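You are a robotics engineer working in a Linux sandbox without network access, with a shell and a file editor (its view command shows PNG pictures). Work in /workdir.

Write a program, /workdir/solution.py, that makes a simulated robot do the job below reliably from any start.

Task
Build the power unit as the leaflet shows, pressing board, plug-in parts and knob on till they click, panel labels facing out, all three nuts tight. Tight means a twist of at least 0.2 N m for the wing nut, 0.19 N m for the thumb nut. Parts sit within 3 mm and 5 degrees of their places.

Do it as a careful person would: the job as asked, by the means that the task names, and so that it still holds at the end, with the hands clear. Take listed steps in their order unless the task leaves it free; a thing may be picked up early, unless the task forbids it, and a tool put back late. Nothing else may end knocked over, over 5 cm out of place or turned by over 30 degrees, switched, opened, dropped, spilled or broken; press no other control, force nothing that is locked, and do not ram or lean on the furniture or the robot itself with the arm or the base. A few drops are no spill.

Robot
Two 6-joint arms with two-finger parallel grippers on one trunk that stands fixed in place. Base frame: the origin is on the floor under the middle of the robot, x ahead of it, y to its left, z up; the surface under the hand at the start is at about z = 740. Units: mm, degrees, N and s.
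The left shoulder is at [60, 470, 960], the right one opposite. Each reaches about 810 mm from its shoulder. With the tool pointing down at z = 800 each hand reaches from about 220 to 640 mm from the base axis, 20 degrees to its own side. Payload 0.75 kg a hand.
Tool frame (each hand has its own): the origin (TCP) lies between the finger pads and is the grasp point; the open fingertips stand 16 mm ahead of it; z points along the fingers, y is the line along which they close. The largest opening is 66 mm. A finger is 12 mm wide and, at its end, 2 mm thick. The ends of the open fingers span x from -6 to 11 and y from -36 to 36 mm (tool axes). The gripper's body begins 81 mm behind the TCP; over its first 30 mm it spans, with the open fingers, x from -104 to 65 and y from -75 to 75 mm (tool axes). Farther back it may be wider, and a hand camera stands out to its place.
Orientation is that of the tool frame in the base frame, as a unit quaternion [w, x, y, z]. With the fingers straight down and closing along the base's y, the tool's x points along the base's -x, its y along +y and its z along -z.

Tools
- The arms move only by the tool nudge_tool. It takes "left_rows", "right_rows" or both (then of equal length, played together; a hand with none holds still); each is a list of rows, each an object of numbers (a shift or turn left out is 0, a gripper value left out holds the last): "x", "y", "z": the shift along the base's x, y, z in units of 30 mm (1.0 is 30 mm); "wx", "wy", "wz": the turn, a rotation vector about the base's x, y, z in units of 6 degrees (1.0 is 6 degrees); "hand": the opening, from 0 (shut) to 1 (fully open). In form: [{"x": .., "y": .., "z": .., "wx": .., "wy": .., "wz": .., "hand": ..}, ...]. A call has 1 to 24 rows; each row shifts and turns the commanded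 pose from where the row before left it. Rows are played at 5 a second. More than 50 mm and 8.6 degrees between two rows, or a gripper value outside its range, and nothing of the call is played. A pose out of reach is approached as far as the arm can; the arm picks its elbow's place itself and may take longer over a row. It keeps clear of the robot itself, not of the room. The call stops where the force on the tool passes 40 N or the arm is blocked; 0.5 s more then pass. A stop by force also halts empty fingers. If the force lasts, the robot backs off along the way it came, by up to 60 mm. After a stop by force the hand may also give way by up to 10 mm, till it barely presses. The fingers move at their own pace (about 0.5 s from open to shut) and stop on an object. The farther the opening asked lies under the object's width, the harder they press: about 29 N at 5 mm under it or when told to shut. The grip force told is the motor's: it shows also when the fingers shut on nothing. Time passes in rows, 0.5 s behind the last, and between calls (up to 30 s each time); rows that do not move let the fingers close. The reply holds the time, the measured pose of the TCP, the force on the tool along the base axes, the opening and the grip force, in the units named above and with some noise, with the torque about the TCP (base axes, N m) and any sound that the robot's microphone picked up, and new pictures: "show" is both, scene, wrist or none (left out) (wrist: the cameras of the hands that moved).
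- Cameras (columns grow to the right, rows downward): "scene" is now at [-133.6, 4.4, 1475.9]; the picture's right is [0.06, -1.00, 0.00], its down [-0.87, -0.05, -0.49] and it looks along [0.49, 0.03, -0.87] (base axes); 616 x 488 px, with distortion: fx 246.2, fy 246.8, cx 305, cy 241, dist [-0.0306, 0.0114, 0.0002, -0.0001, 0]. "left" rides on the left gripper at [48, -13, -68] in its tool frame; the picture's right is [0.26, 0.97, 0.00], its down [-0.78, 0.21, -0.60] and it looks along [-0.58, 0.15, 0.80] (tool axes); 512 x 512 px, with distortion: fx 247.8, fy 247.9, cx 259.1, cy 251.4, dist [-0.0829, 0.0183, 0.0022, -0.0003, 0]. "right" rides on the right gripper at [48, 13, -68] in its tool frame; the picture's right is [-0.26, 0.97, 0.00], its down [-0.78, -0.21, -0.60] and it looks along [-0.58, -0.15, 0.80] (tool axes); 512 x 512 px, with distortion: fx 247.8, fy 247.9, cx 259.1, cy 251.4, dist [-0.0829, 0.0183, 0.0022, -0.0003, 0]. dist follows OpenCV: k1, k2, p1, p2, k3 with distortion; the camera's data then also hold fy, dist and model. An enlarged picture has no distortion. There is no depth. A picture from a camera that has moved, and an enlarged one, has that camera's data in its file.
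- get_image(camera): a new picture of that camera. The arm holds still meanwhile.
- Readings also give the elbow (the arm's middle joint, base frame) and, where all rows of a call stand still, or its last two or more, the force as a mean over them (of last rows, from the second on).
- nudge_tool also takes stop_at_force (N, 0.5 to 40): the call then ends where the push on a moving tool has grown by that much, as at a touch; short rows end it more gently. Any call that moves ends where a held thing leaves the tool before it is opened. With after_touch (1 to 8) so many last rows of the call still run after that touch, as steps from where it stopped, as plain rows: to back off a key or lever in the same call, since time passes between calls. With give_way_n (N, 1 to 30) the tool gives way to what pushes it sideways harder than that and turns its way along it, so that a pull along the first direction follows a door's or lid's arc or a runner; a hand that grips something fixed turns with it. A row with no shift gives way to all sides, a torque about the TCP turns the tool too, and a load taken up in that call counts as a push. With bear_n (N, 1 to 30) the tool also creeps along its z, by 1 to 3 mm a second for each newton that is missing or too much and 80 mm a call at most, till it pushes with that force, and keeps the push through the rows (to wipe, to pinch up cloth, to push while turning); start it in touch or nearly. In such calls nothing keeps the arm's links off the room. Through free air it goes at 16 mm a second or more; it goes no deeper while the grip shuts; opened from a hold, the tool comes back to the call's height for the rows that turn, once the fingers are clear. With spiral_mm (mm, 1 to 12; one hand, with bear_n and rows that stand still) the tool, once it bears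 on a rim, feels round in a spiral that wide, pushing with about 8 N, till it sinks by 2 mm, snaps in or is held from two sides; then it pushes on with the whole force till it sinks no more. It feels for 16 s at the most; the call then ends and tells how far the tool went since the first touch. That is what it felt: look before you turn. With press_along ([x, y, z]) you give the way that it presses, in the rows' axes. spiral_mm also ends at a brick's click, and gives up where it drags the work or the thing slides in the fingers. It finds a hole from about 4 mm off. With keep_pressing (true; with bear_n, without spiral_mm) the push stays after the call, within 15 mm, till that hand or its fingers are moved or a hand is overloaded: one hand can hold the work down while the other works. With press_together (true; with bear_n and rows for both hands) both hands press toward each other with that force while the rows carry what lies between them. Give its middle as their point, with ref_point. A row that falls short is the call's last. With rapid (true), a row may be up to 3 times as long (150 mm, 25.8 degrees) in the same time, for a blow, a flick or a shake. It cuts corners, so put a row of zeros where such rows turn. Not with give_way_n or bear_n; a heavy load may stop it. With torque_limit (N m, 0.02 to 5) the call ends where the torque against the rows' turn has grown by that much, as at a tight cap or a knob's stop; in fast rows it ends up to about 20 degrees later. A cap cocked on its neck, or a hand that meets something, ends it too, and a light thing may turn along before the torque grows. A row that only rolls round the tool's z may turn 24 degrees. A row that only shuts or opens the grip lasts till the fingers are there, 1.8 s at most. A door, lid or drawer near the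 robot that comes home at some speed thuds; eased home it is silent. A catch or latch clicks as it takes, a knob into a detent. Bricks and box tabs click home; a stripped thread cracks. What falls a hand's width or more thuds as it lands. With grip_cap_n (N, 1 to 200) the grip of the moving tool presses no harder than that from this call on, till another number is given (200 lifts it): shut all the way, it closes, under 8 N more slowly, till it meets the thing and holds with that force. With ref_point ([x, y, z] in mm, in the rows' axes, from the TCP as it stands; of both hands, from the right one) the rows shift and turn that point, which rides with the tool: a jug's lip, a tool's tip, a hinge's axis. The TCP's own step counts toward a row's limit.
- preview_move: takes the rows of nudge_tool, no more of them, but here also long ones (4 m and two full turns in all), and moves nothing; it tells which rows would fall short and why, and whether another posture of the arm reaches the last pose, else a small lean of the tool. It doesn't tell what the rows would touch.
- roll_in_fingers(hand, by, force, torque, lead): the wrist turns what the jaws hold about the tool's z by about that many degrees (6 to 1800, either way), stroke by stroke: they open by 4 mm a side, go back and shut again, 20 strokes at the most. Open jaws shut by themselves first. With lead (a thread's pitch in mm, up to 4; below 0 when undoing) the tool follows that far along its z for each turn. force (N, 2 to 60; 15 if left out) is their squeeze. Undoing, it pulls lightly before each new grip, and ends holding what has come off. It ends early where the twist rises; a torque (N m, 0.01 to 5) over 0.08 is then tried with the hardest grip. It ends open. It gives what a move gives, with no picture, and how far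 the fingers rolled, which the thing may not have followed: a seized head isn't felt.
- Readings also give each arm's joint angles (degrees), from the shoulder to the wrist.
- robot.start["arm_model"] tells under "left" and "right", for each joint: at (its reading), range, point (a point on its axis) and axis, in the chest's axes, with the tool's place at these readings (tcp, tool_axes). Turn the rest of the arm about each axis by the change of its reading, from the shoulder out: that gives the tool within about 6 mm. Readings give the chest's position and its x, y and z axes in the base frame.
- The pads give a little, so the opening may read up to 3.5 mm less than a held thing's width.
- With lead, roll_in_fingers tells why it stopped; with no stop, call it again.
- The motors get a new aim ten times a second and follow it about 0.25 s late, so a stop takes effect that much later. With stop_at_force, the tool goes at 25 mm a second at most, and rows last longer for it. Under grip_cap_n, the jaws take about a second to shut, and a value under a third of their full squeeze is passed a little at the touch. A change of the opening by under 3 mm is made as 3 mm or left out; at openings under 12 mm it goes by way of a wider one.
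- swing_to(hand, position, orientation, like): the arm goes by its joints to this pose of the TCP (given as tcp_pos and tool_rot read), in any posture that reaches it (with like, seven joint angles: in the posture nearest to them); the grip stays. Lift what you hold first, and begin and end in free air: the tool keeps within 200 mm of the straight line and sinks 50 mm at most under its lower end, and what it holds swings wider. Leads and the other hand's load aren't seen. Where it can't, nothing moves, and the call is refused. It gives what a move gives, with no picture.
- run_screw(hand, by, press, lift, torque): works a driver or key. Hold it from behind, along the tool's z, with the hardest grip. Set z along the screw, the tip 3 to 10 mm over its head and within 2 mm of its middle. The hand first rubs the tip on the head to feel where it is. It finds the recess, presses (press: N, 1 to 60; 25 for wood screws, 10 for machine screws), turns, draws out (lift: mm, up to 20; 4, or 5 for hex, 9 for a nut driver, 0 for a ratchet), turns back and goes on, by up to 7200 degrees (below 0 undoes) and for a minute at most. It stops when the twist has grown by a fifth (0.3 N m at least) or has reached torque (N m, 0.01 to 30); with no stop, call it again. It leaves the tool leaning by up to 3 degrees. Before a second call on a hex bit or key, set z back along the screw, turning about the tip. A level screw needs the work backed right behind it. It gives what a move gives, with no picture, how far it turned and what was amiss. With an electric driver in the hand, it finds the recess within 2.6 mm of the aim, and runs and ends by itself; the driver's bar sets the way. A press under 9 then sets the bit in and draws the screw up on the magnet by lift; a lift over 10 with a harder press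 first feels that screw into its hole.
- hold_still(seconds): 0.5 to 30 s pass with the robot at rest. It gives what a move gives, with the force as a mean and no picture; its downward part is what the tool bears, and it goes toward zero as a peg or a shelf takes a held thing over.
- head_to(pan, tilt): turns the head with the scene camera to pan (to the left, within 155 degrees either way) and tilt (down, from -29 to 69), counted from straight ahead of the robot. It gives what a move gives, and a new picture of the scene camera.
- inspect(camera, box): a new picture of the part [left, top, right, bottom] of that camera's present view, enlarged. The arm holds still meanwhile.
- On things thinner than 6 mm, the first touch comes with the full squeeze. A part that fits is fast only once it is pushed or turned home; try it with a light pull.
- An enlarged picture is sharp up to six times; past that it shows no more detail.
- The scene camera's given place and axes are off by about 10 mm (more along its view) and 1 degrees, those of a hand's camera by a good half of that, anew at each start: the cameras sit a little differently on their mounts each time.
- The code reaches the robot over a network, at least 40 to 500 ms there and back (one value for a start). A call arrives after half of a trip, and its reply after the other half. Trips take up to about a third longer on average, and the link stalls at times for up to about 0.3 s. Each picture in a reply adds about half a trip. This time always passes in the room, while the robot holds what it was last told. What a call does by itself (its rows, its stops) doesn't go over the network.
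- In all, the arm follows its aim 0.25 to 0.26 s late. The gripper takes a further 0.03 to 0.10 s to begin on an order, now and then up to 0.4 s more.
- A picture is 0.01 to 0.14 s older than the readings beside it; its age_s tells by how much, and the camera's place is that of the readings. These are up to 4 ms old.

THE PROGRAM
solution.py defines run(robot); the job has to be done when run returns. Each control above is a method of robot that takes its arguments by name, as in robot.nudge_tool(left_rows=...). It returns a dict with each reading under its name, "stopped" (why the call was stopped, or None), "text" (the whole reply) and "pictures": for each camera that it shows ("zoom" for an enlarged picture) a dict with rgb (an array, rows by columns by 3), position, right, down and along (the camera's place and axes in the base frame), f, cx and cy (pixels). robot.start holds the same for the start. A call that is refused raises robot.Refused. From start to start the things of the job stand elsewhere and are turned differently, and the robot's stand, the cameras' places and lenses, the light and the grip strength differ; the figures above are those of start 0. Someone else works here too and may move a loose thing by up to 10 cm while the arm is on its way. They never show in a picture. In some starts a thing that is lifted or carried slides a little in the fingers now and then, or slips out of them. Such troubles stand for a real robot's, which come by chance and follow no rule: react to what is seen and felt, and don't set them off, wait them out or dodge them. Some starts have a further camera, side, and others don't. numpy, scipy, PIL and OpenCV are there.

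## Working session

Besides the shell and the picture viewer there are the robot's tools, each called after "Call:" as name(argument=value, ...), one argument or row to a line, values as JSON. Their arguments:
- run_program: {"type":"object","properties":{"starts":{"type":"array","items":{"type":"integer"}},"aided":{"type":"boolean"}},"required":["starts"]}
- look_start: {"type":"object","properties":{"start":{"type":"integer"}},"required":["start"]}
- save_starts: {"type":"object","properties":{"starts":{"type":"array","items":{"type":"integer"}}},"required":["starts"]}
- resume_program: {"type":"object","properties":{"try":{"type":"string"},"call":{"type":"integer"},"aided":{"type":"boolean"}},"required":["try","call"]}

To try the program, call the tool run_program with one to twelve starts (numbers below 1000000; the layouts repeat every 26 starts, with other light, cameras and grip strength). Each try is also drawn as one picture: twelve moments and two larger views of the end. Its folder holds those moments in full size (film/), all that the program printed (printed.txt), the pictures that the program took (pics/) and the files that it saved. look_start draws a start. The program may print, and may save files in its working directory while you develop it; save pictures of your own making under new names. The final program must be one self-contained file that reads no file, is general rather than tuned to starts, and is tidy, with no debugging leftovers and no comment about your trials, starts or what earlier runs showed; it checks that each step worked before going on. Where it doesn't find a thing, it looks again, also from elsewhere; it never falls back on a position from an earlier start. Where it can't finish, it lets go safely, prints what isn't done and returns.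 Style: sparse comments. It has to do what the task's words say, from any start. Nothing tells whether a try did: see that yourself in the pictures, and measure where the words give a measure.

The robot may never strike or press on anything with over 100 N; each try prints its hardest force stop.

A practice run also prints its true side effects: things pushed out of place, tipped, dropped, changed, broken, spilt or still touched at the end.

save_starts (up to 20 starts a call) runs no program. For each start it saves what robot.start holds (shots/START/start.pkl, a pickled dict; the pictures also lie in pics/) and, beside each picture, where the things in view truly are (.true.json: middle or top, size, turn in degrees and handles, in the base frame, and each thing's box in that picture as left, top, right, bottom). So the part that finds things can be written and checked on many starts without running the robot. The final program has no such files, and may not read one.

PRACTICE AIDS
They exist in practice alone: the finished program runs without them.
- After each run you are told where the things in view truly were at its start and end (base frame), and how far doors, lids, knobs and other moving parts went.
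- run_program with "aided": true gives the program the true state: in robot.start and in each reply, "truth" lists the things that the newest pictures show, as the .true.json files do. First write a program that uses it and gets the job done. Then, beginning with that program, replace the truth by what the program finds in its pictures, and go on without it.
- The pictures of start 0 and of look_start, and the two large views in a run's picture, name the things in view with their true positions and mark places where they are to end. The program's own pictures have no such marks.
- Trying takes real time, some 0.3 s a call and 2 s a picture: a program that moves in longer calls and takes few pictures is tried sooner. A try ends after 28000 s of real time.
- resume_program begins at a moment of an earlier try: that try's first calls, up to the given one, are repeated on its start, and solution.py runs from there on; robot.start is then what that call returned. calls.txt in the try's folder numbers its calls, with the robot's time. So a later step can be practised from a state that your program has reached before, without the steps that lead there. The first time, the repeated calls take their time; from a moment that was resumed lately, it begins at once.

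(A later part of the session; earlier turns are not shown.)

```bash
cd /workdir && cat src/m_build.py src/n_job.py
```

```text
# ---------------------------------------------------------------- handling parts

AIM_SHIFTS = np.array([(0, 0, 0), (0, 0, 0), (-1.2, 0, 0), (1.2, 0, 0), (0, 1.2, 0), (0, -1.2, 0), (-2.4, 0, 0), (2.4, 0, 0)])


class Hands:
    def __init__(self, robot):
        self.arms = [Arm(robot, side) for side in SHOULDERS]
        self.world, self.load = World(self.arms), None

    def opening(self, T, width, relief, most):
        """The widest opening that leaves the fingers clear of the neighbours."""
        return next((min(width + room, OPENING) for room in range(most, 5, -2)
                     if relief.pinch(T, min(width + room, OPENING), True) < 0), width + 5)

    def hover(self, arm, T, relief, least, width=None):
        points = self.load.hull if self.load else np.zeros((0, 3))
        height = max(least, relief.lift(apply(T, np.vstack([hand_at(width or arm.width), points]))) + 12)
        self.world.make_way(arm)
        arm.travel(arm.aloft(T, height, 3.5), relief, width, points)

    def take(self, arm, T, width, name):
        """Comes down from the hover to T and grips."""
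        arm.slide(arm.aloft(T, arm.tool[2, 3] - T[2, 3] - 6, 1.5))
        arm.poise(T, PAD, 0.6)
        for _ in range(2):
            if arm.tool[2, 3] > T[2, 3] + 1.8:
                arm.close_in(T, PAD)
        log("at", offset(T, arm.tool) * U)  #D
        if arm.tool[2, 3] > T[2, 3] + 3:
            raise Trouble(f"the fingers do not get down round the {name}")
        arm.grip(0)
        log("grip", arm.width, arm.reply[arm.side + "_grasp_force"])  #D
        if arm.width < 0.35 * width - 0.5 or abs(arm.width + 1.2 - width) > 3.5:
            arm.grip(width + 10)
            raise Trouble(f"a poor grip on the {name}")

    def pick(self, thing, route):
        world = self.world
        for _ in range(4):
            cost, arm, approach, grasp, width = route.pick(thing.pose)
            if arm is None:
                raise Trouble(f"no way to grip the {thing.name} and bring it there")
            planned = thing.pose @ approach
            log("== pick", thing.name, cost, arm.side, width, np.arccos(-planned[2, 2] * 0.9999) / DEG)  #D
            self.hover(arm, planned, world.relief(), 35, self.opening(planned, width, route.relief, thing.kind.room))
            if not world.sight(arm, thing, thing.kind.prior, 10):
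                thing.lost = True
                raise Trouble(f"the {thing.name} is not where it was")
            if not thing.told:
                raise Trouble(f"the {thing.name} lies differently")
            if (abs(offset(planned, thing.pose @ approach)) < np.repeat((14, 12 * DEG), 3)).all():
                break
        else:
            raise Trouble(f"the {thing.name} is seen somewhere else each time")
        self.take(arm, thing.pose @ approach, width, thing.name)
        self.load, thing.fallen = Load(arm, thing, grasp, width), False
        arm.rise(max(route.relief.lift(apply(thing.pose, thing.kind.hull), True), 0) + 18, 8)
        self.check_load()

    def check_load(self, *views):
        if not self.load.held or not self.world.sight_held(self.load, *views):
            raise Trouble(f"the {self.load.thing.name} has slipped")

    def let_go(self, relief):
        load, arm = self.load, self.load.arm
        arm.bear(0)
        load.thing.pose, self.load = arm.tool @ load.pose, None
        arm.grip(self.opening(arm.tool, max(load.width, arm.width), relief, min(load.thing.kind.room, 14)))
        arm.rise(36, 10)

    def set_down(self, pose, relief):
        load, arm = self.load, self.load.arm
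        self.hover(arm, pose @ inv(load.pose), relief, 32)
        self.check_load()
        T = pose @ inv(load.pose)
        arm.poise(raised(T, -2), PAD, 0)
        met = arm.sink([2.5] * 6)
        log("down", met, offset(T, arm.tool) * U)  #D
        if arm.tool[2, 3] > T[2, 3] + 5:
            self.world.free[cells_of(apply(pose, load.thing.kind.hull))] = False
            raise Trouble(f"something is in the way of the {load.thing.name}")
        self.let_go(relief)
        load.thing.pose = pose

    def carry(self, thing, route):
        """Takes a thing by the route's stops, till it is held fit for the goal, which is returned."""
        for _ in range(6):
            if not self.load:
                self.pick(thing, route)
            cost, pose, there = route.put(self.load.arm, inv(self.load.pose), self.load.width)
            log("put", cost, there, pose[:3, 3])  #D
            if not np.isfinite(cost):
                raise Trouble(f"no place for the {thing.name} as it is held")
            if there:
                return pose
            self.set_down(pose, route.relief)
            if not len(route.goals):
                return pose
        raise Trouble(f"the {thing.name} does not come to lie right in the hand")

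    def aim(self, site, local, relief):
        """Holds the part over its site, ever anew and a little elsewhere. Yields its place as seen from there."""
        world, load, arm = self.world, self.load, self.load.arm
        host = world.named(site.host)
        marks = load.thing.kind.hull * (1, 1, 0) * (len(load.thing.kind.same) < YAWS and not site.torque)

        def seated():
            return host.pose @ local @ inv(load.pose)

        self.hover(arm, host.pose @ shift(site.shy) @ local @ inv(load.pose), relief, site.entry + 34)
        for change in AIM_SHIFTS:
            self.check_load(*(world.second_view(load) if "panel" in site.part else ()))
            if not world.sight_unit(arm, 8) and load.thing.shape.radius < 70:
                world.named("chassis").lost = True
                raise Trouble("the unit is not where it was")
            if slack(arm.kin.rough_joints(seated())) < -4 * DEG:
                raise Trouble(f"the {site.part} has turned in the fingers")
            aside = shift(seated()[:3, :3] @ change * (1, 1, 0) + (site.entry + 2) * UP)
            for again in range(3):
                arm.poise(aside @ seated(), load.pose[:3, 3])
                if not again:
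                    self.check_load()
                    world.sight_unit(arm)
                arm.close_in(aside @ seated(), load.pose[:3, 3])
                log("at", offset(aside @ seated() @ load.pose, arm.tool @ load.pose) * U)  #D
                if arm.miss(aside @ seated(), apply(load.pose, marks)) < 0.7 + 0.2 * again:
                    break
            yield host.pose @ local
            arm.slide(arm.aloft(seated(), site.entry + 34, 3), 8)
        raise Trouble(f"the {site.part} does not go in")

    def feed(self, place, snug):
        """Lowers the part towards its place, feeling its way; True if less than `snug` is left."""
        load, arm = self.load, self.load.arm
        for _ in range(12):
            long = max(load.height_over(place) - 16, 0)
            arm.sink([3, 3, 3, *[long / (long // 12 + 1)] * int(np.ceil(long / 12)), 3, 3, 3, 3, 3])
            before = load.height_over(place)
            log("sunk", offset(place, arm.tool @ load.pose) * U)  #D
            if before < snug:
                return True
            arm.jiggle(min(2 * DEG, 1.5 / load.thing.shape.radius))
            log("wiggled", offset(place, arm.tool @ load.pose) * U)  #D
            if load.height_over(place) > before - 1.2:
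                break
        return load.height_over(place) < snug

    def push(self, place, snug):
        """Pushes the held part in; False if that only tips it."""
        load, arm = self.load, self.load.arm
        for force in (8, 14, 20, 26):
            if not arm.clicked:
                arm.bear(force)
                log("push", force, offset(place, arm.tool @ load.pose) * U, np.array(arm.reply[arm.side + "_ft_force"]))  #D
            if not arm.clicked:
                self.check_load()
                if norm(offset(place, arm.tool @ load.pose)[3:5]) > 5 * DEG or load.height_over(place) > snug + 1.5:
                    arm.bear(0)
                    return False
        return True

    def insert(self, site, local, relief):
        """Puts the held part into its site and lets go."""
        self.load.arm.heard = ""
        for k, place in enumerate(self.aim(site, local, relief)):
            snug = site.snug + 0.12 * k
            if self.feed(place, snug) and (not site.clicks or self.push(place, snug)) or self.load.arm.clicked:
                break
        self.let_go(relief)

    def press(self, arm, thing):
        """Presses on the part below with the fingertips, ever harder till it clicks."""
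        top = apply(thing.pose, thing.kind.top)
        T = shift(top - apply(arm.tool, (PAD[0], 0, TIP))) @ arm.tool
        arm.slide(arm.aloft(T, 34, 2))
        arm.grip(6)
        arm.poise(T, PAD, 0.5)
        arm.sink([3] * 5)
        for force in (12, 18, 24, 29, 34):
            if not arm.clicked:
                arm.bear(force)
                log("press", force, offset(T, arm.tool) * U, np.array(arm.reply[arm.side + "_ft_force"]))  #D
        arm.bear(0)
        arm.rise(25, 10)
        arm.grip(50)

    def screw(self, nut, torque, relief):
        """Gives the nut one stroke; True if it is tight."""
        (width, upright), axis = NUT_GRIPS[nut.name], nut.pose[:3, 3]
        arm = min(self.arms, key=lambda arm: norm(arm.shoulder[:3, 3] - axis))
        T = max(plumb(nut.pose) @ nut.kind.same @ upright, key=lambda T: len(arm.stroke(about(axis, rz(12 * DEG)) @ T, axis, relief)))
        self.hover(arm, T, relief, 33, 44)
        if not self.world.sight(arm, nut, spread(3, 1, 1, 30), 6):
            raise Trouble(f"the {nut.name} is not seen on its thread")
        log("nut", (inv(self.world.named("chassis").pose) @ nut.pose)[:3, 3])  #D
        T = min(plumb(nut.pose) @ nut.kind.same @ upright, key=lambda T: norm(offset(arm.tool, T)[3:]))
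        if norm(offset(arm.tool, T)[3:]) > 12 * DEG:
            return False
        arm.grip(width + 14)
        self.take(arm, T, width, nut.name)
        held, path = inv(arm.tool) @ nut.pose, arm.stroke(arm.tool, nut.pose[:3, 3], relief)[1:]
        twist, strained = 0.0, 0
        while len(path) and twist < torque + 0.08 and strained < 14:
            rows, path = np.split(path, [1 if twist > 0.08 else 4])
            try:
                twist = arm.twist(rows)
            except Stopped:
                if twist < torque:
                    raise
                break
            strained += twist > torque - 0.02
            log("twist", twist, arm.width)  #D
        arm.bear(0)
        nut.pose = arm.tool @ held
        arm.grip(width + 14)
        arm.rise(30, 10)
        return twist >= torque + 0.04 or strained >= 14

    def drag(self, arm, T, move):
        """Pulls the unit along by the stud that the hand grips at T, just as hard as it takes."""
        chassis, way, force = self.world.named("chassis"), unit(move), 3.0
        local, before = inv(chassis.pose) @ T, chassis.pose
        self.hover(arm, T, self.world.relief(), 40, 26)
        if not self.world.sight_unit(arm, 8):
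            chassis.lost = True
            raise Trouble("the unit is not where it was")
        self.take(arm, chassis.pose @ local, 6, "stud")
        start, done, chassis.lost = arm.tool, 0.0, True
        for _ in range(70):
            arm.play([arm.kin.joints(shift(way * (done + 4)) @ start)], push=[np.r_[force * way, 0, 0, 0]])
            step = way @ (arm.tool - start)[:3, 3] - done
            done, force = done + step, np.clip(force + 0.25 * np.clip(6 - step, -6, 5), 2, 24)
            chassis.pose = dragged(before, apply(local, PAD), way, done)[-1]
            log("drag", done, force, offset(shift(way * done) @ start, arm.tool) * U, arm.width)  #D
            if done > norm(move) - 4:
                break
        arm.bear(0)
        arm.grip(26)
        arm.rise(60, 12)
        chassis.lost = not self.world.sight_unit(arm, 25)


# ---------------------------------------------------------------- the job

TRIES = 10


class Job:
    def __init__(self, robot):
        self.robot, self.hands = robot, Hands(robot)
        self.world, self.sites = self.hands.world, list(STEPS)

    def persist(self, step, *about):
        for _ in range(TRIES):
            try:
                return step(*about)
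            except (Trouble, self.robot.Refused) as trouble:
                log("!!! TROUBLE", trouble)  #D
                last = trouble
                self.recover()
        raise Trouble(last)

    def recover(self):
        """Gets the hands clear after a mishap."""
        load = self.hands.load
        for arm in self.hands.arms:
            if not arm.parked:
                with suppress(Stopped):
                    arm.bear(0)
                    if load and load.arm is arm:
                        load.thing.pose = arm.tool @ load.pose
                        if not load.held:
                            load.thing.lost, load.thing.fallen, self.hands.load = True, True, None
                    elif arm.squeezing:
                        arm.grip(arm.width + 10)
                    lift = self.world.relief().pinch(arm.tool, arm.width)
                    arm.rise(np.clip(lift + 20, 10, 70), 10)

    def refind(self, thing):
        """Makes sure that it is known where the thing is, and which way round."""
        if thing.lost:
            self.world.search(thing)
        if not thing.told and not self.world.tell_apart(thing):
            thing.lost = True
            raise Trouble(f"the {thing.name} is not where it was")

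    def put_aside(self, things, footprint=np.zeros((0, 3))):
        for thing in things:
            log("== aside", thing.name)  #D
            if not self.hands.load:
                self.refind(thing)
            self.hands.carry(thing, self.world.route_aside(thing, footprint))

    def ready_unit(self, thing):
        """Frees the hands of other things, finds the unit if need be, and draws it within reach for the next part."""
        world, chassis, load = self.world, self.world.named("chassis"), self.hands.load
        if load and (load.thing is not thing or chassis.lost and len(thing.kind.rests)):
            self.put_aside([load.thing])
        self.refind(chassis)
        for _ in range(4):
            if self.hands.load or world.overreach(chassis.pose, self.sites[:1])[0] < 0:
                return
            pull = world.plan_pull(self.sites)
            if pull is None:
                return
            log("== pull", pull.arm.side, pull.move, [t.name for t in pull.blockers])  #D
            self.put_aside(pull.blockers, pull.footprint)
            self.hands.drag(pull.arm, pull.tool, pull.move)
            self.refind(chassis)

    def place(self, site, thing):
        world, hands, host = self.world, self.hands, self.world.named(site.host)
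        self.ready_unit(thing)
        if not hands.load:
            self.refind(thing)
        route = world.route(thing, site)
        if not hands.load and route.pick(thing.pose).arm is None:
            self.put_aside(*world.blockers(thing, site))
            route = world.route(thing, site)
        local, arm = inv(host.pose) @ hands.carry(thing, route), hands.load.arm
        hands.insert(site, local, route.relief)
        miss = self.misfit(arm, thing, host, local)
        if site.clicks and not arm.clicked and miss < 7:
            with suppress(Stopped):
                hands.press(arm, thing)
            miss = self.misfit(arm, thing, host, local)
        if not (site.clicks and arm.clicked) and miss > (1 if site.clicks else 8 if site.torque else 3):
            raise Trouble(f"the {thing.name} does not sit right")
        return local

    def misfit(self, arm, thing, host, local):
        """How far the part under the hand is seen to be from its place, a degree of tilt counting 0.6 mm."""
        if "panel" in thing.name:
            near_side = max(self.world.sides(thing), key=lambda side: side @ (arm.shoulder[:3, 3] - thing.middle))
            self.world.face(thing.middle, 240, near_side, [arm])
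        self.world.sight_unit(arm)
        if not self.world.sight(arm, thing, spread(2, 2, 3, 3), 4, host.pose @ local):
            return np.inf
        d = offset(host.pose @ local, thing.pose)
        log("check", d * U, arm.heard)  #D
        return max(norm(d[:3]), 0.6 * norm(d[3:5]) / DEG)

    def tighten(self, site, nut):
        self.ready_unit(nut)
        if not any(self.hands.screw(nut, site.torque, self.world.relief(nut)) for _ in range(25)):
            raise Trouble(f"the {nut.name} does not get tight")

    def build(self, site):
        host = self.world.named(site.host)
        thing = min((thing for thing in self.world.things if thing.name == site.part and not thing.host),
                    key=lambda thing: norm(thing.middle - host.middle))
        local = self.persist(self.place, site, thing)
        if site.torque:
            self.persist(self.tighten, site, thing)
            local = site.pose @ rz(heading((inv(host.pose) @ thing.pose)[:, 0]))
        thing.host, thing.local = host, local

    def work(self):
        self.persist(self.world.survey)
        while self.sites:
            checkpoint(self)  #D
            self.build(self.sites[0])
            del self.sites[0]

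    def retire(self):
        if self.hands.load:
            self.put_aside([self.hands.load.thing])
        self.world.make_way(None)


def run(robot):
    job = Job(robot)
    try:
        job.work()
    except Trouble as trouble:
        print(f"Stopped, because {trouble}. Not done:", ", ".join(site.part for site in job.sites))
    try:
        job.persist(job.retire)
    except Trouble as trouble:
        print(f"The hands are not parked, because {trouble}.")
```

```bash
cd /workdir && cat src/k_world.py
```

```text
# ---------------------------------------------------------------- what is where

LOOKOUTS = {
    "left": [(-55, 5, 95, 0, 85, -65), (-25, 15, 85, -5, 100, -15), (-30, 20, 85, 10, 55, -35),
             (-60, 50, 45, 20, 100, -120), (-5, 5, 120, -60, 45, -100), (20, 10, 90, -5, 60, -145),
             (30, -5, 95, 0, 65, -140), (10, 20, 100, -10, 90, 5), (15, 15, 80, 5, 105, 25),
             (10, -5, 120, 30, 60, 85), (5, 15, 90, 25, 75, 115), (-30, 10, 110, 45, 55, 130),
             (-50, 0, 125, 50, 35, 60), (-55, 45, 50, 25, 80, 90)],
    "right": [(25, 20, 80, 10, 95, 40), (55, 5, 90, 10, 70, 135), (35, 10, 115, 40, 50, 115),
              (-15, 5, 115, 50, 55, 65), (45, 20, 70, -15, 105, -90), (55, 45, 55, -30, 75, -75),
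              (50, 20, 95, -40, 40, -90), (50, 35, 60, -30, 70, -150), (45, 5, 115, -35, 60, -160),
              (30, 15, 80, -15, 65, -155), (25, 10, 90, -35, 65, -150)]}
STOCK = {"rack": [("front panel", shift(0, -20, 4)), ("rear panel", shift(0, 20, 4))],
         "fuse holder": [("fuse", shift(0, -18, 8)), ("fuse", shift(0, 18, 8))]}
LANDMARKS = ["lid", "board", "chassis", "seat"]
SUNDRIES = ["rack", "fuse holder", "transformer", "relay", "capacitor", "capacitor", "terminal block", "knob",
            "choke", "thumb nut", "thumb nut", "disc", "fan", "heat sink", "wing nut"]
GIVE = [(1, 0.3, 0.7, DEG, 2 * DEG, DEG), (4, 0.4, 5, 1.5 * DEG, 8 * DEG, 1.5 * DEG)]
STUDS = [shift(-126, 0, 70), shift(126, 0, 70)]
UNIT_OUTLINE = np.vstack([np.linspace((*a, 0), (*b, 0), 24) for corners in (rect(268, 164), rect(64, 28, 70, -96))
                          for a, b in zip(corners, np.roll(corners, 1, 0))])


def joined(bodies):
    return Shape([s.at(T) for shape, T in bodies for s in shape.solids])


def level(T):
    return shift(*T[:2, 3], BENCH) @ rz(heading(T[:, 0]))


class World:
    """What is where, as far as the hand cameras have shown it."""

    def __init__(self, arms):
        self.arms, self.things, self.leaflet, self.free = arms, [], None, None

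    def named(self, name):
        return next(thing for thing in self.things if thing.name == name)

    def bodies(self, *without):
        return [(thing.shape, thing.pose) for thing in self.things if thing not in without]

    def relief(self, *without):
        room = [(ROBOT, shift(0, 0, BENCH))] + ([] if self.leaflet is None else [(LEAFLET_STAIRS, self.leaflet)])
        return Relief(room + self.bodies(*without))

    def look_around(self, change=0):
        views = []
        for arm in self.arms:
            for k, q in enumerate(LOOKOUTS[arm.side]):
                arm.swing(np.add(q, change) * DEG, (66, 66, 45, 66, 20)[k % 5])
                views.append(arm.picture())
            arm.swing(PARK)
        return views

    def finder(self, views, *without):
        finder = Finder(views)
        if self.leaflet is not None:
            finder.explain(SHAPES["leaflet"], self.leaflet, wholly=True)
        for body in self.bodies(*without):
            finder.explain(*body)
        return finder

    def learn(self, views):
        """Finds the arms' errors."""
        for arm in self.arms:
            find_mount(arm, [view for view in views if view.arm is arm])
        matches = match_features([view.arm.locate(view) for view in views])
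        calibrate(self.arms, views, matches, (8, 6, 4, 3, 2, 1, 0.5, 0.3, 0.2, 0.15, 0.15))
        self.leaflet, self.things = find_leaflet(views, matches), []
        self.recognise(views, LANDMARKS)
        sightings = [sightings_of(views, thing.shape, thing.pose, self.bodies(thing)) for thing in self.things]
        calibrate(self.arms, views, matches, (0.2, 0.15, 0.15, 0.15), sightings)
        self.leaflet, self.things = find_leaflet(views, matches), []

    def recognise(self, views, names, least=0.5):
        """Adds the named things that the views show, and returns the names of the others."""
        finder, missing = self.finder(views), []
        top, open_top = finder.bench()
        for name in names:
            stock = STOCK.get(name, [])
            shape = joined([(SHAPES[part], T) for part, T in [(name, np.eye(4)), *stock]])
            covered = finder.covered()
            area = grown(top, -2) & ~grown(covered, 2) if name == "wing nut" else grown(top, 1) & ~covered
            if shape.radius < 50:
                bulky = grown(grown(~grown(open_top | covered, 1) & ~(finder.bare & grown(open_top, 4)), -9), 13)
                area &= ~bulky | (finder.CELLS[..., 0] < 550)
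            fits = finder.find(shape, KINDS[name].lying, area & within_reach(finder.CELLS, 740))
            note(name[:5] + " " + "/".join("%.0f" % (100 * f.score) for f in fits[:2]))  #D
            if fits and fits[0].score > least:
                finder.explain(shape, fits[0].pose)
                self.things += [Thing(name, fits[0].pose), *[Thing(part, fits[0].pose @ T) for part, T in stock]]
            else:
                missing.append(name)
            for view in views:
                view.blurred = {}
        self.free = top & (finder.bare | grown(finder.covered(), 5))
        return missing

    def survey(self):
        for arm in reversed(self.arms):
            arm.swing(PARK)
        views = []
        for change, least in ((0, 0.5), ((6, -3, 0, 0, 0, 15), 0.43), ((-6, -3, 0, 0, 0, -10), 0.35)):
            views = views[::2] + self.look_around(change)
            self.learn(views)
            missing = self.recognise(views, LANDMARKS + SUNDRIES, least)
            if not missing:
                return
        raise Trouble("not found: " + ", ".join(missing))

    def make_way(self, arm):
        """Parks the other arm."""
        for other in self.arms:
            if other is not arm and not other.parked:
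                other.travel(other.kin.tool(PARK), self.relief())

    def face(self, point, distance, direction, arms):
        """Takes a camera to where it has the point in free view, from about that direction."""
        relief, options = self.relief(), []
        turns = np.array([rz(yaw * DEG) @ ry(lean * DEG) @ DOWN for yaw in range(0, 360, 15) for lean in range(-30, 30, 10)])
        for arm, far in product(arms, (1, 1.4, 2)):
            tools = shift(point) @ turns @ shift(-apply(arm.kin.eye, far * distance * unit(np.array([0, -0.25, 1]))))
            cost = (arm.kin.strain(tools) + 4 * (1 - unit((tools @ arm.kin.eye)[:, :3, 3] - point) @ unit(direction))
                    + 0.6 * far + 0.1 * abs(arm.kin.rough_joints(tools) - arm.q).max(1))
            cost[relief.pinch(tools, OPENING) > -25] = np.inf
            options.append((cost.min(), arm, tools[cost.argmin()]))
        cost, arm, T = min(options, key=lambda option: option[0])
        if not np.isfinite(cost):
            raise Trouble("no camera gets there")
        self.make_way(arm)
        arm.travel(T, relief, OPENING)
        return arm

    def directions(self, point, count):
        """Directions to look from, the first from the nearest shoulder."""
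        first = heading(min(SHOULDERS.values(), key=lambda shoulder: norm(shoulder - point)) - point)
        return [np.array([np.cos(a), np.sin(a), 1.3]) for a in first + np.array([0, 100, -100, 180, 50, -50])[:count] * DEG]

    def sides(self, thing):
        """The same for a thing; a panel is looked at from its label first."""
        if "panel" not in thing.name:
            return self.directions(thing.middle, 5)
        label = thing.pose[:3, 1] * (1 if "rear" in thing.name else -1)
        return [label + 1.3 * UP, 1.3 * UP - label]

    def sight(self, arm, thing, prior, search, *seats):
        """Looks closely at a thing; True, and its pose is renewed, if it is about where it should be."""
        view, others = arm.close_view(apply(thing.pose, thing.shape.corners), search + 5), self.bodies(thing)
        f = max((fit(view, thing.shape, T, prior, others, reach) for T in (thing.pose, *seats) for reach in (search, 0)),
                key=lambda f: f.score)
        if thing.shape.radius < 50 and (f.score < (0.45 if seats else 0.6) or not thing.told):
            tries = [fit(view, thing.shape, T, prior, others, 5, count=200) for T in thing.kind.lookalikes(f.pose)]
            for rough in sorted(tries, key=lambda f: -f.score)[:3]:
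                other = fit(view, thing.shape, rough.pose, prior, others)
                if other.score > f.score + 0.04:
                    f, thing.votes = other, 0 * thing.votes
        for seat in seats:
            seated = fit(view, thing.shape, seat, spread(0.3, 0.2, 0.2, 0.4), others, catch=1.5)
            f = seated if seated.score > f.score - 0.06 else f
        colours = agreement([view], thing.shape, f.pose, others)
        log("sight", thing.name, f.score, colours, f.count, offset(thing.pose, f.pose) * U)  #D
        snap(view, [(thing.shape, f.pose)], others, thing.name)  #D
        if f.score < 0.42 or f.score * colours < 0.2:
            return False
        thing.pose = f.pose
        if not thing.told:
            thing.vote(evidence(view, thing.shape, [f.pose @ twin for twin in thing.kind.twins], others))
            log("votes", thing.votes)  #D
        return True

    def tell_apart(self, thing):
        """Looks at a thing from several sides, till it is clear which way round it is."""
        for direction in self.sides(thing):
            if thing.told:
                break
            arm = self.face(thing.middle, 140 + thing.shape.radius, direction, self.arms)
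            if not self.sight(arm, thing, thing.kind.prior, 10):
                return False
        thing.votes[0] = max(thing.votes[0], DECISIVE)
        return True

    def second_view(self, load):
        """The other hand's picture of a held panel, whose own camera sees little more than its edge."""
        arm, thing, relief = load.arm, load.thing, self.relief(load.thing)
        other, back = next(other for other in self.arms if other is not arm), arm.tool
        tools = np.array([about(apply(back, PAD), rz(yaw * DEG)) @ back for yaw in range(-90, 91, 15)])
        facing = abs(tools[:, :3, 1] @ unit((other.shoulder - back)[:3, 3]))
        arm.travel(tools[np.argmax(facing - arm.kin.strain(tools) - 0.3 * abs(arm.kin.rough_joints(tools) - arm.q).max(1))],
                   relief, None, load.hull)
        other.watch(arm.tool[:3, 3])
        fingers, T = joined(finger_bodies(np.eye(4), arm.width)), arm.tool @ load.pose
        view = other.close_view(np.vstack([apply(T, thing.shape.corners), apply(arm.tool, fingers.corners)]), 22)
        f = fit(view, fingers, arm.tool, spread(5, 5, 0.4, 0.4), [(thing.shape, T)], search=18)
        log("fingers", f.score, f.count, offset(arm.tool, f.pose) * U)  #D
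        snap(view, [(fingers, f.pose)], [], "fingers")  #D
        arm.travel(back, relief, None, load.hull)
        view.pose, view.hand = arm.tool @ inv(f.pose) @ view.pose, [(fingers, arm.tool)]
        return [view] if f.score > 0.4 else []

    def sight_held(self, load, *more):
        """Renews a thing's place in the fingers."""
        arm, thing = load.arm, load.thing
        view = arm.close_view(apply(arm.tool @ load.pose, thing.shape.corners), 9)
        T, pad, others = view.tool @ load.pose, apply(view.tool, PAD), self.bodies(thing)
        lever = np.eye(6)
        lever[:3, 3:] = -skew(pad - T[:3, 3])
        lever = np.kron(np.eye(2), view.tool[:3, :3].T) @ lever
        firm, slid = (lever.T @ np.diag(np.power(give, -2.0)) @ lever for give in GIVE)
        f = fit([*more, view], thing.shape, view.tool @ load.taken, firm * (1 if len(thing.kind.rests) else 9), others, start=T)
        if more or f.score < max(0.9 * load.score, 0.5):
            tries = [fit([*more, view], thing.shape, about(pad, turn(swing * DEG * view.tool[:3, 1])) @ T, slid, others, search=11)
                     for swing in (0, -6, 6, -15, 15, -30, 30)]
            other = max(tries, key=lambda f: f.score)
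            if other.score > f.score + (-0.02 if more else 0.06):
                f, load.taken = other, inv(view.tool) @ other.pose
                log("anchor", offset(load.pose, load.taken) * U)  #D
        log("held", f.score, f.count, offset(load.pose, inv(view.tool) @ f.pose) * U, arm.width)  #D
        [snap(v, [(thing.shape, f.pose)], others, "held") for v in (*more, view)]  #D
        if f.score > 0.35:
            load.pose, load.score = inv(view.tool) @ f.pose, 0 if more else f.score
        thing.pose = arm.tool @ load.pose
        return f.score > 0.35

    def sight_unit(self, arm, search=0.0):
        """Renews the unit's pose as this camera sees it; False if too little of it is seen where it should be."""
        chassis, view = self.named("chassis"), arm.picture()
        frame = [thing for thing in self.things if thing is chassis or thing.host and thing.name in ("board", "lid")]
        shape, others = joined([(thing.shape, inv(chassis.pose) @ thing.pose) for thing in frame]), self.bodies(*frame)
        prior, yaws = (spread(12, 2, 0.4, 6), (0, -3, 3, -6, 6)) if search > 10 else (spread(2, 2, 0.4, 0.7), [0])
        starts = [about(apply(arm.tool, PAD), rz(yaw * DEG)) @ chassis.pose for yaw in yaws]
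        f = max((fit(view, shape, level(T), prior, others, reach, 2.5, start=T) for T, reach in product(starts, {0, search})),
                key=lambda f: f.score)
        log("unit", f.score, f.count, offset(chassis.pose, f.pose) * U)  #D
        snap(view, [(shape, f.pose)], others, "unit")  #D
        if f.score > 0.45 and f.count > 60:
            chassis.pose = f.pose
            return True
        return False

    def search(self, thing):
        """Finds a thing again that is not where it was: nearby first, then anywhere."""
        chassis, last, views = self.named("chassis"), thing.middle, []
        whole = [other for other in self.things if other is thing or thing is chassis and other.host]
        shape = joined([(other.shape, inv(thing.pose) @ other.pose) for other in whole])
        directions, last[2] = self.directions(last, 6), BENCH + 10
        for looks, reach, least in ((directions[:3], 150, 0.52), (directions[3:], 250, 0.48), ([], 2000, 0.42)):
            for direction in looks:
                views.append(self.face(last, 270 + shape.radius, direction, self.arms).picture())
            if not looks:
                self.make_way(None)
                views += self.look_around()
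            finder = self.finder(views, *whole)
            near = norm(finder.CELLS - last[:2], axis=2) < reach
            fits = finder.find(shape, thing.kind.rests, near & grown(self.free, 3) & ~finder.covered())
            heights = self.relief(*whole).height(finder.CELLS, True)
            for floor in (6, 13, 70) if thing.fallen and not (fits and fits[0].score > 0.66) else ():
                area = near & grown(grown(heights == floor, -1), 8)
                fits += finder.find(shape, [raised(rest, floor) for rest in thing.kind.rests], area)
            log("search", thing.name, [(round(f.score, 2), apply(f.pose, shape.middle).round()) for f in fits])  #D
            best = max(fits, key=lambda f: f.score, default=None)
            if best and best.score > least:
                thing.pose, thing.votes, thing.lost = best.pose, 0 * thing.votes, False
                return
        raise Trouble(f"the {thing.name} is not to be found")

    def loose(self, *without):
        """The small parts that lie on the bench."""
        return [thing for thing in self.things
                if not thing.host and thing.shape.radius < 45 and thing.name != "fuse" and thing not in without]

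    def route(self, thing, site, crowd=()):
        kind, goal = thing.kind, self.named(site.host).pose @ site.pose
        route = Route(self.arms, kind, self.relief(thing, *crowd), goal @ (ANY_TURN if site.torque else kind.same))
        if len(kind.rests):
            route.add_stops(self.free, [np.eye(4), *thing.as_it_lies], [thing.middle, goal[:3, 3]], crowd)
        return route

    def route_aside(self, thing, footprint):
        route, taken = Route(self.arms, thing.kind, self.relief(thing), np.zeros((0, 4, 4))), np.zeros_like(self.free)
        taken[cells_of(footprint)] = True
        route.add_stops(self.free & ~grown(taken, 8), thing.as_it_lies or [np.eye(4)], [thing.middle])
        return route

    def blockers(self, thing, site):
        """The parts that leave this one no route, and the ground that it needs."""
        crowd, poses = self.loose(thing), [thing.pose]
        route = self.route(thing, site, crowd)
        while len(poses) < 5:
            pick = route.pick(poses[-1])
            if pick.arm is None:
                raise Trouble(f"the {thing.name} or its place is out of reach")
            _, pose, there = route.put(pick.arm, pick.grasp, pick.width)
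            if there:
                break
            poses.append(pose)
        ground = posed(np.array(poses), thing.kind.hull)
        blockers = list(compress(crowd, meets(ground[1:], crowd).any(1)))
        return blockers or sorted(crowd, key=lambda other: norm(other.middle - thing.middle))[:1], ground

    def overreach(self, poses, sites):
        """By how far the sites are out of easy reach, with the unit at each of the poses."""
        chassis, excess = self.named("chassis"), []
        for site in sites:
            place = next((step.pose for step in STEPS if step.part == site.host), np.eye(4)) @ site.pose
            part, shoulders = self.named(site.part), list(SHOULDERS.values())
            if part.shape.radius > 110:
                shoulders = [min(shoulders, key=lambda shoulder: norm(shoulder - part.middle))]
            excess.append(np.min([norm((poses @ place)[..., :2, 3] - at[:2], axis=-1) for at in shoulders], 0) - site.reach)
        return np.array(excess)

    def plan_pull(self, sites):
        """The pull on a stud that does most to bring the sites within reach, above all the first."""
        chassis, crowd, options = self.named("chassis"), self.loose(), []
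        fixed = self.relief(chassis, *crowd, *[thing for thing in self.things if thing.host])
        room = room_in(self.free & (fixed.height(Finder.CELLS, True) == 0))
        weights = np.array([10] + [1.5 if site.torque else 0.4 for site in sites[1:]])
        for stud, way in product(STUDS, ANY_TURN[:, :3, 0]):
            poses = dragged(level(chassis.pose), stud[:3, 3], way, 180)
            ground = posed(poses, UNIT_OUTLINE)
            gaps, met = room[cells_of(ground)].min(1), np.maximum.accumulate(meets(ground, crowd), axis=1)
            met &= np.array([[gaps_to[1:].min() < gaps_to[0] + 1] for gaps_to in
                             (norm((ground - thing.middle)[..., :2], axis=-1).min(1) for thing in crowd)], bool).reshape(-1, 1)
            want = weights @ np.maximum(self.overreach(poses, sites) + 25, 0)
            cost = want + 50 * met.sum(0) + 3 * np.arange(len(poses))
            clear = np.minimum.accumulate(gaps) >= min(14, gaps[0] - 1)
            options += [(cost[k], stud, 10 * k * way, met[:, k], ground[:k + 1]) for k in np.flatnonzero(clear & (want < want[0] - 50))]
        kind, relief = KINDS["stud"], self.relief()
        grasps = (kind.same[:, None] @ kind.grasps).reshape(-1, 4, 4)
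        holds = grasp_costs(self.arms, relief, chassis.pose @ STUDS, grasps, np.full(len(grasps), 16), True)
        for _, stud, move, met, ground in sorted(options, key=lambda option: option[0]):
            tools = chassis.pose @ stud @ grasps
            cost = holds[int(stud is STUDS[1])] + [arm.kin.strain(shift(move) @ tools) for arm in self.arms]
            a, g = np.unravel_index(cost.argmin(), cost.shape)
            if cost.min() < 2.5:
                return Pull(self.arms[a], tools[g], move, list(compress(crowd, met)), ground)
        return None
```

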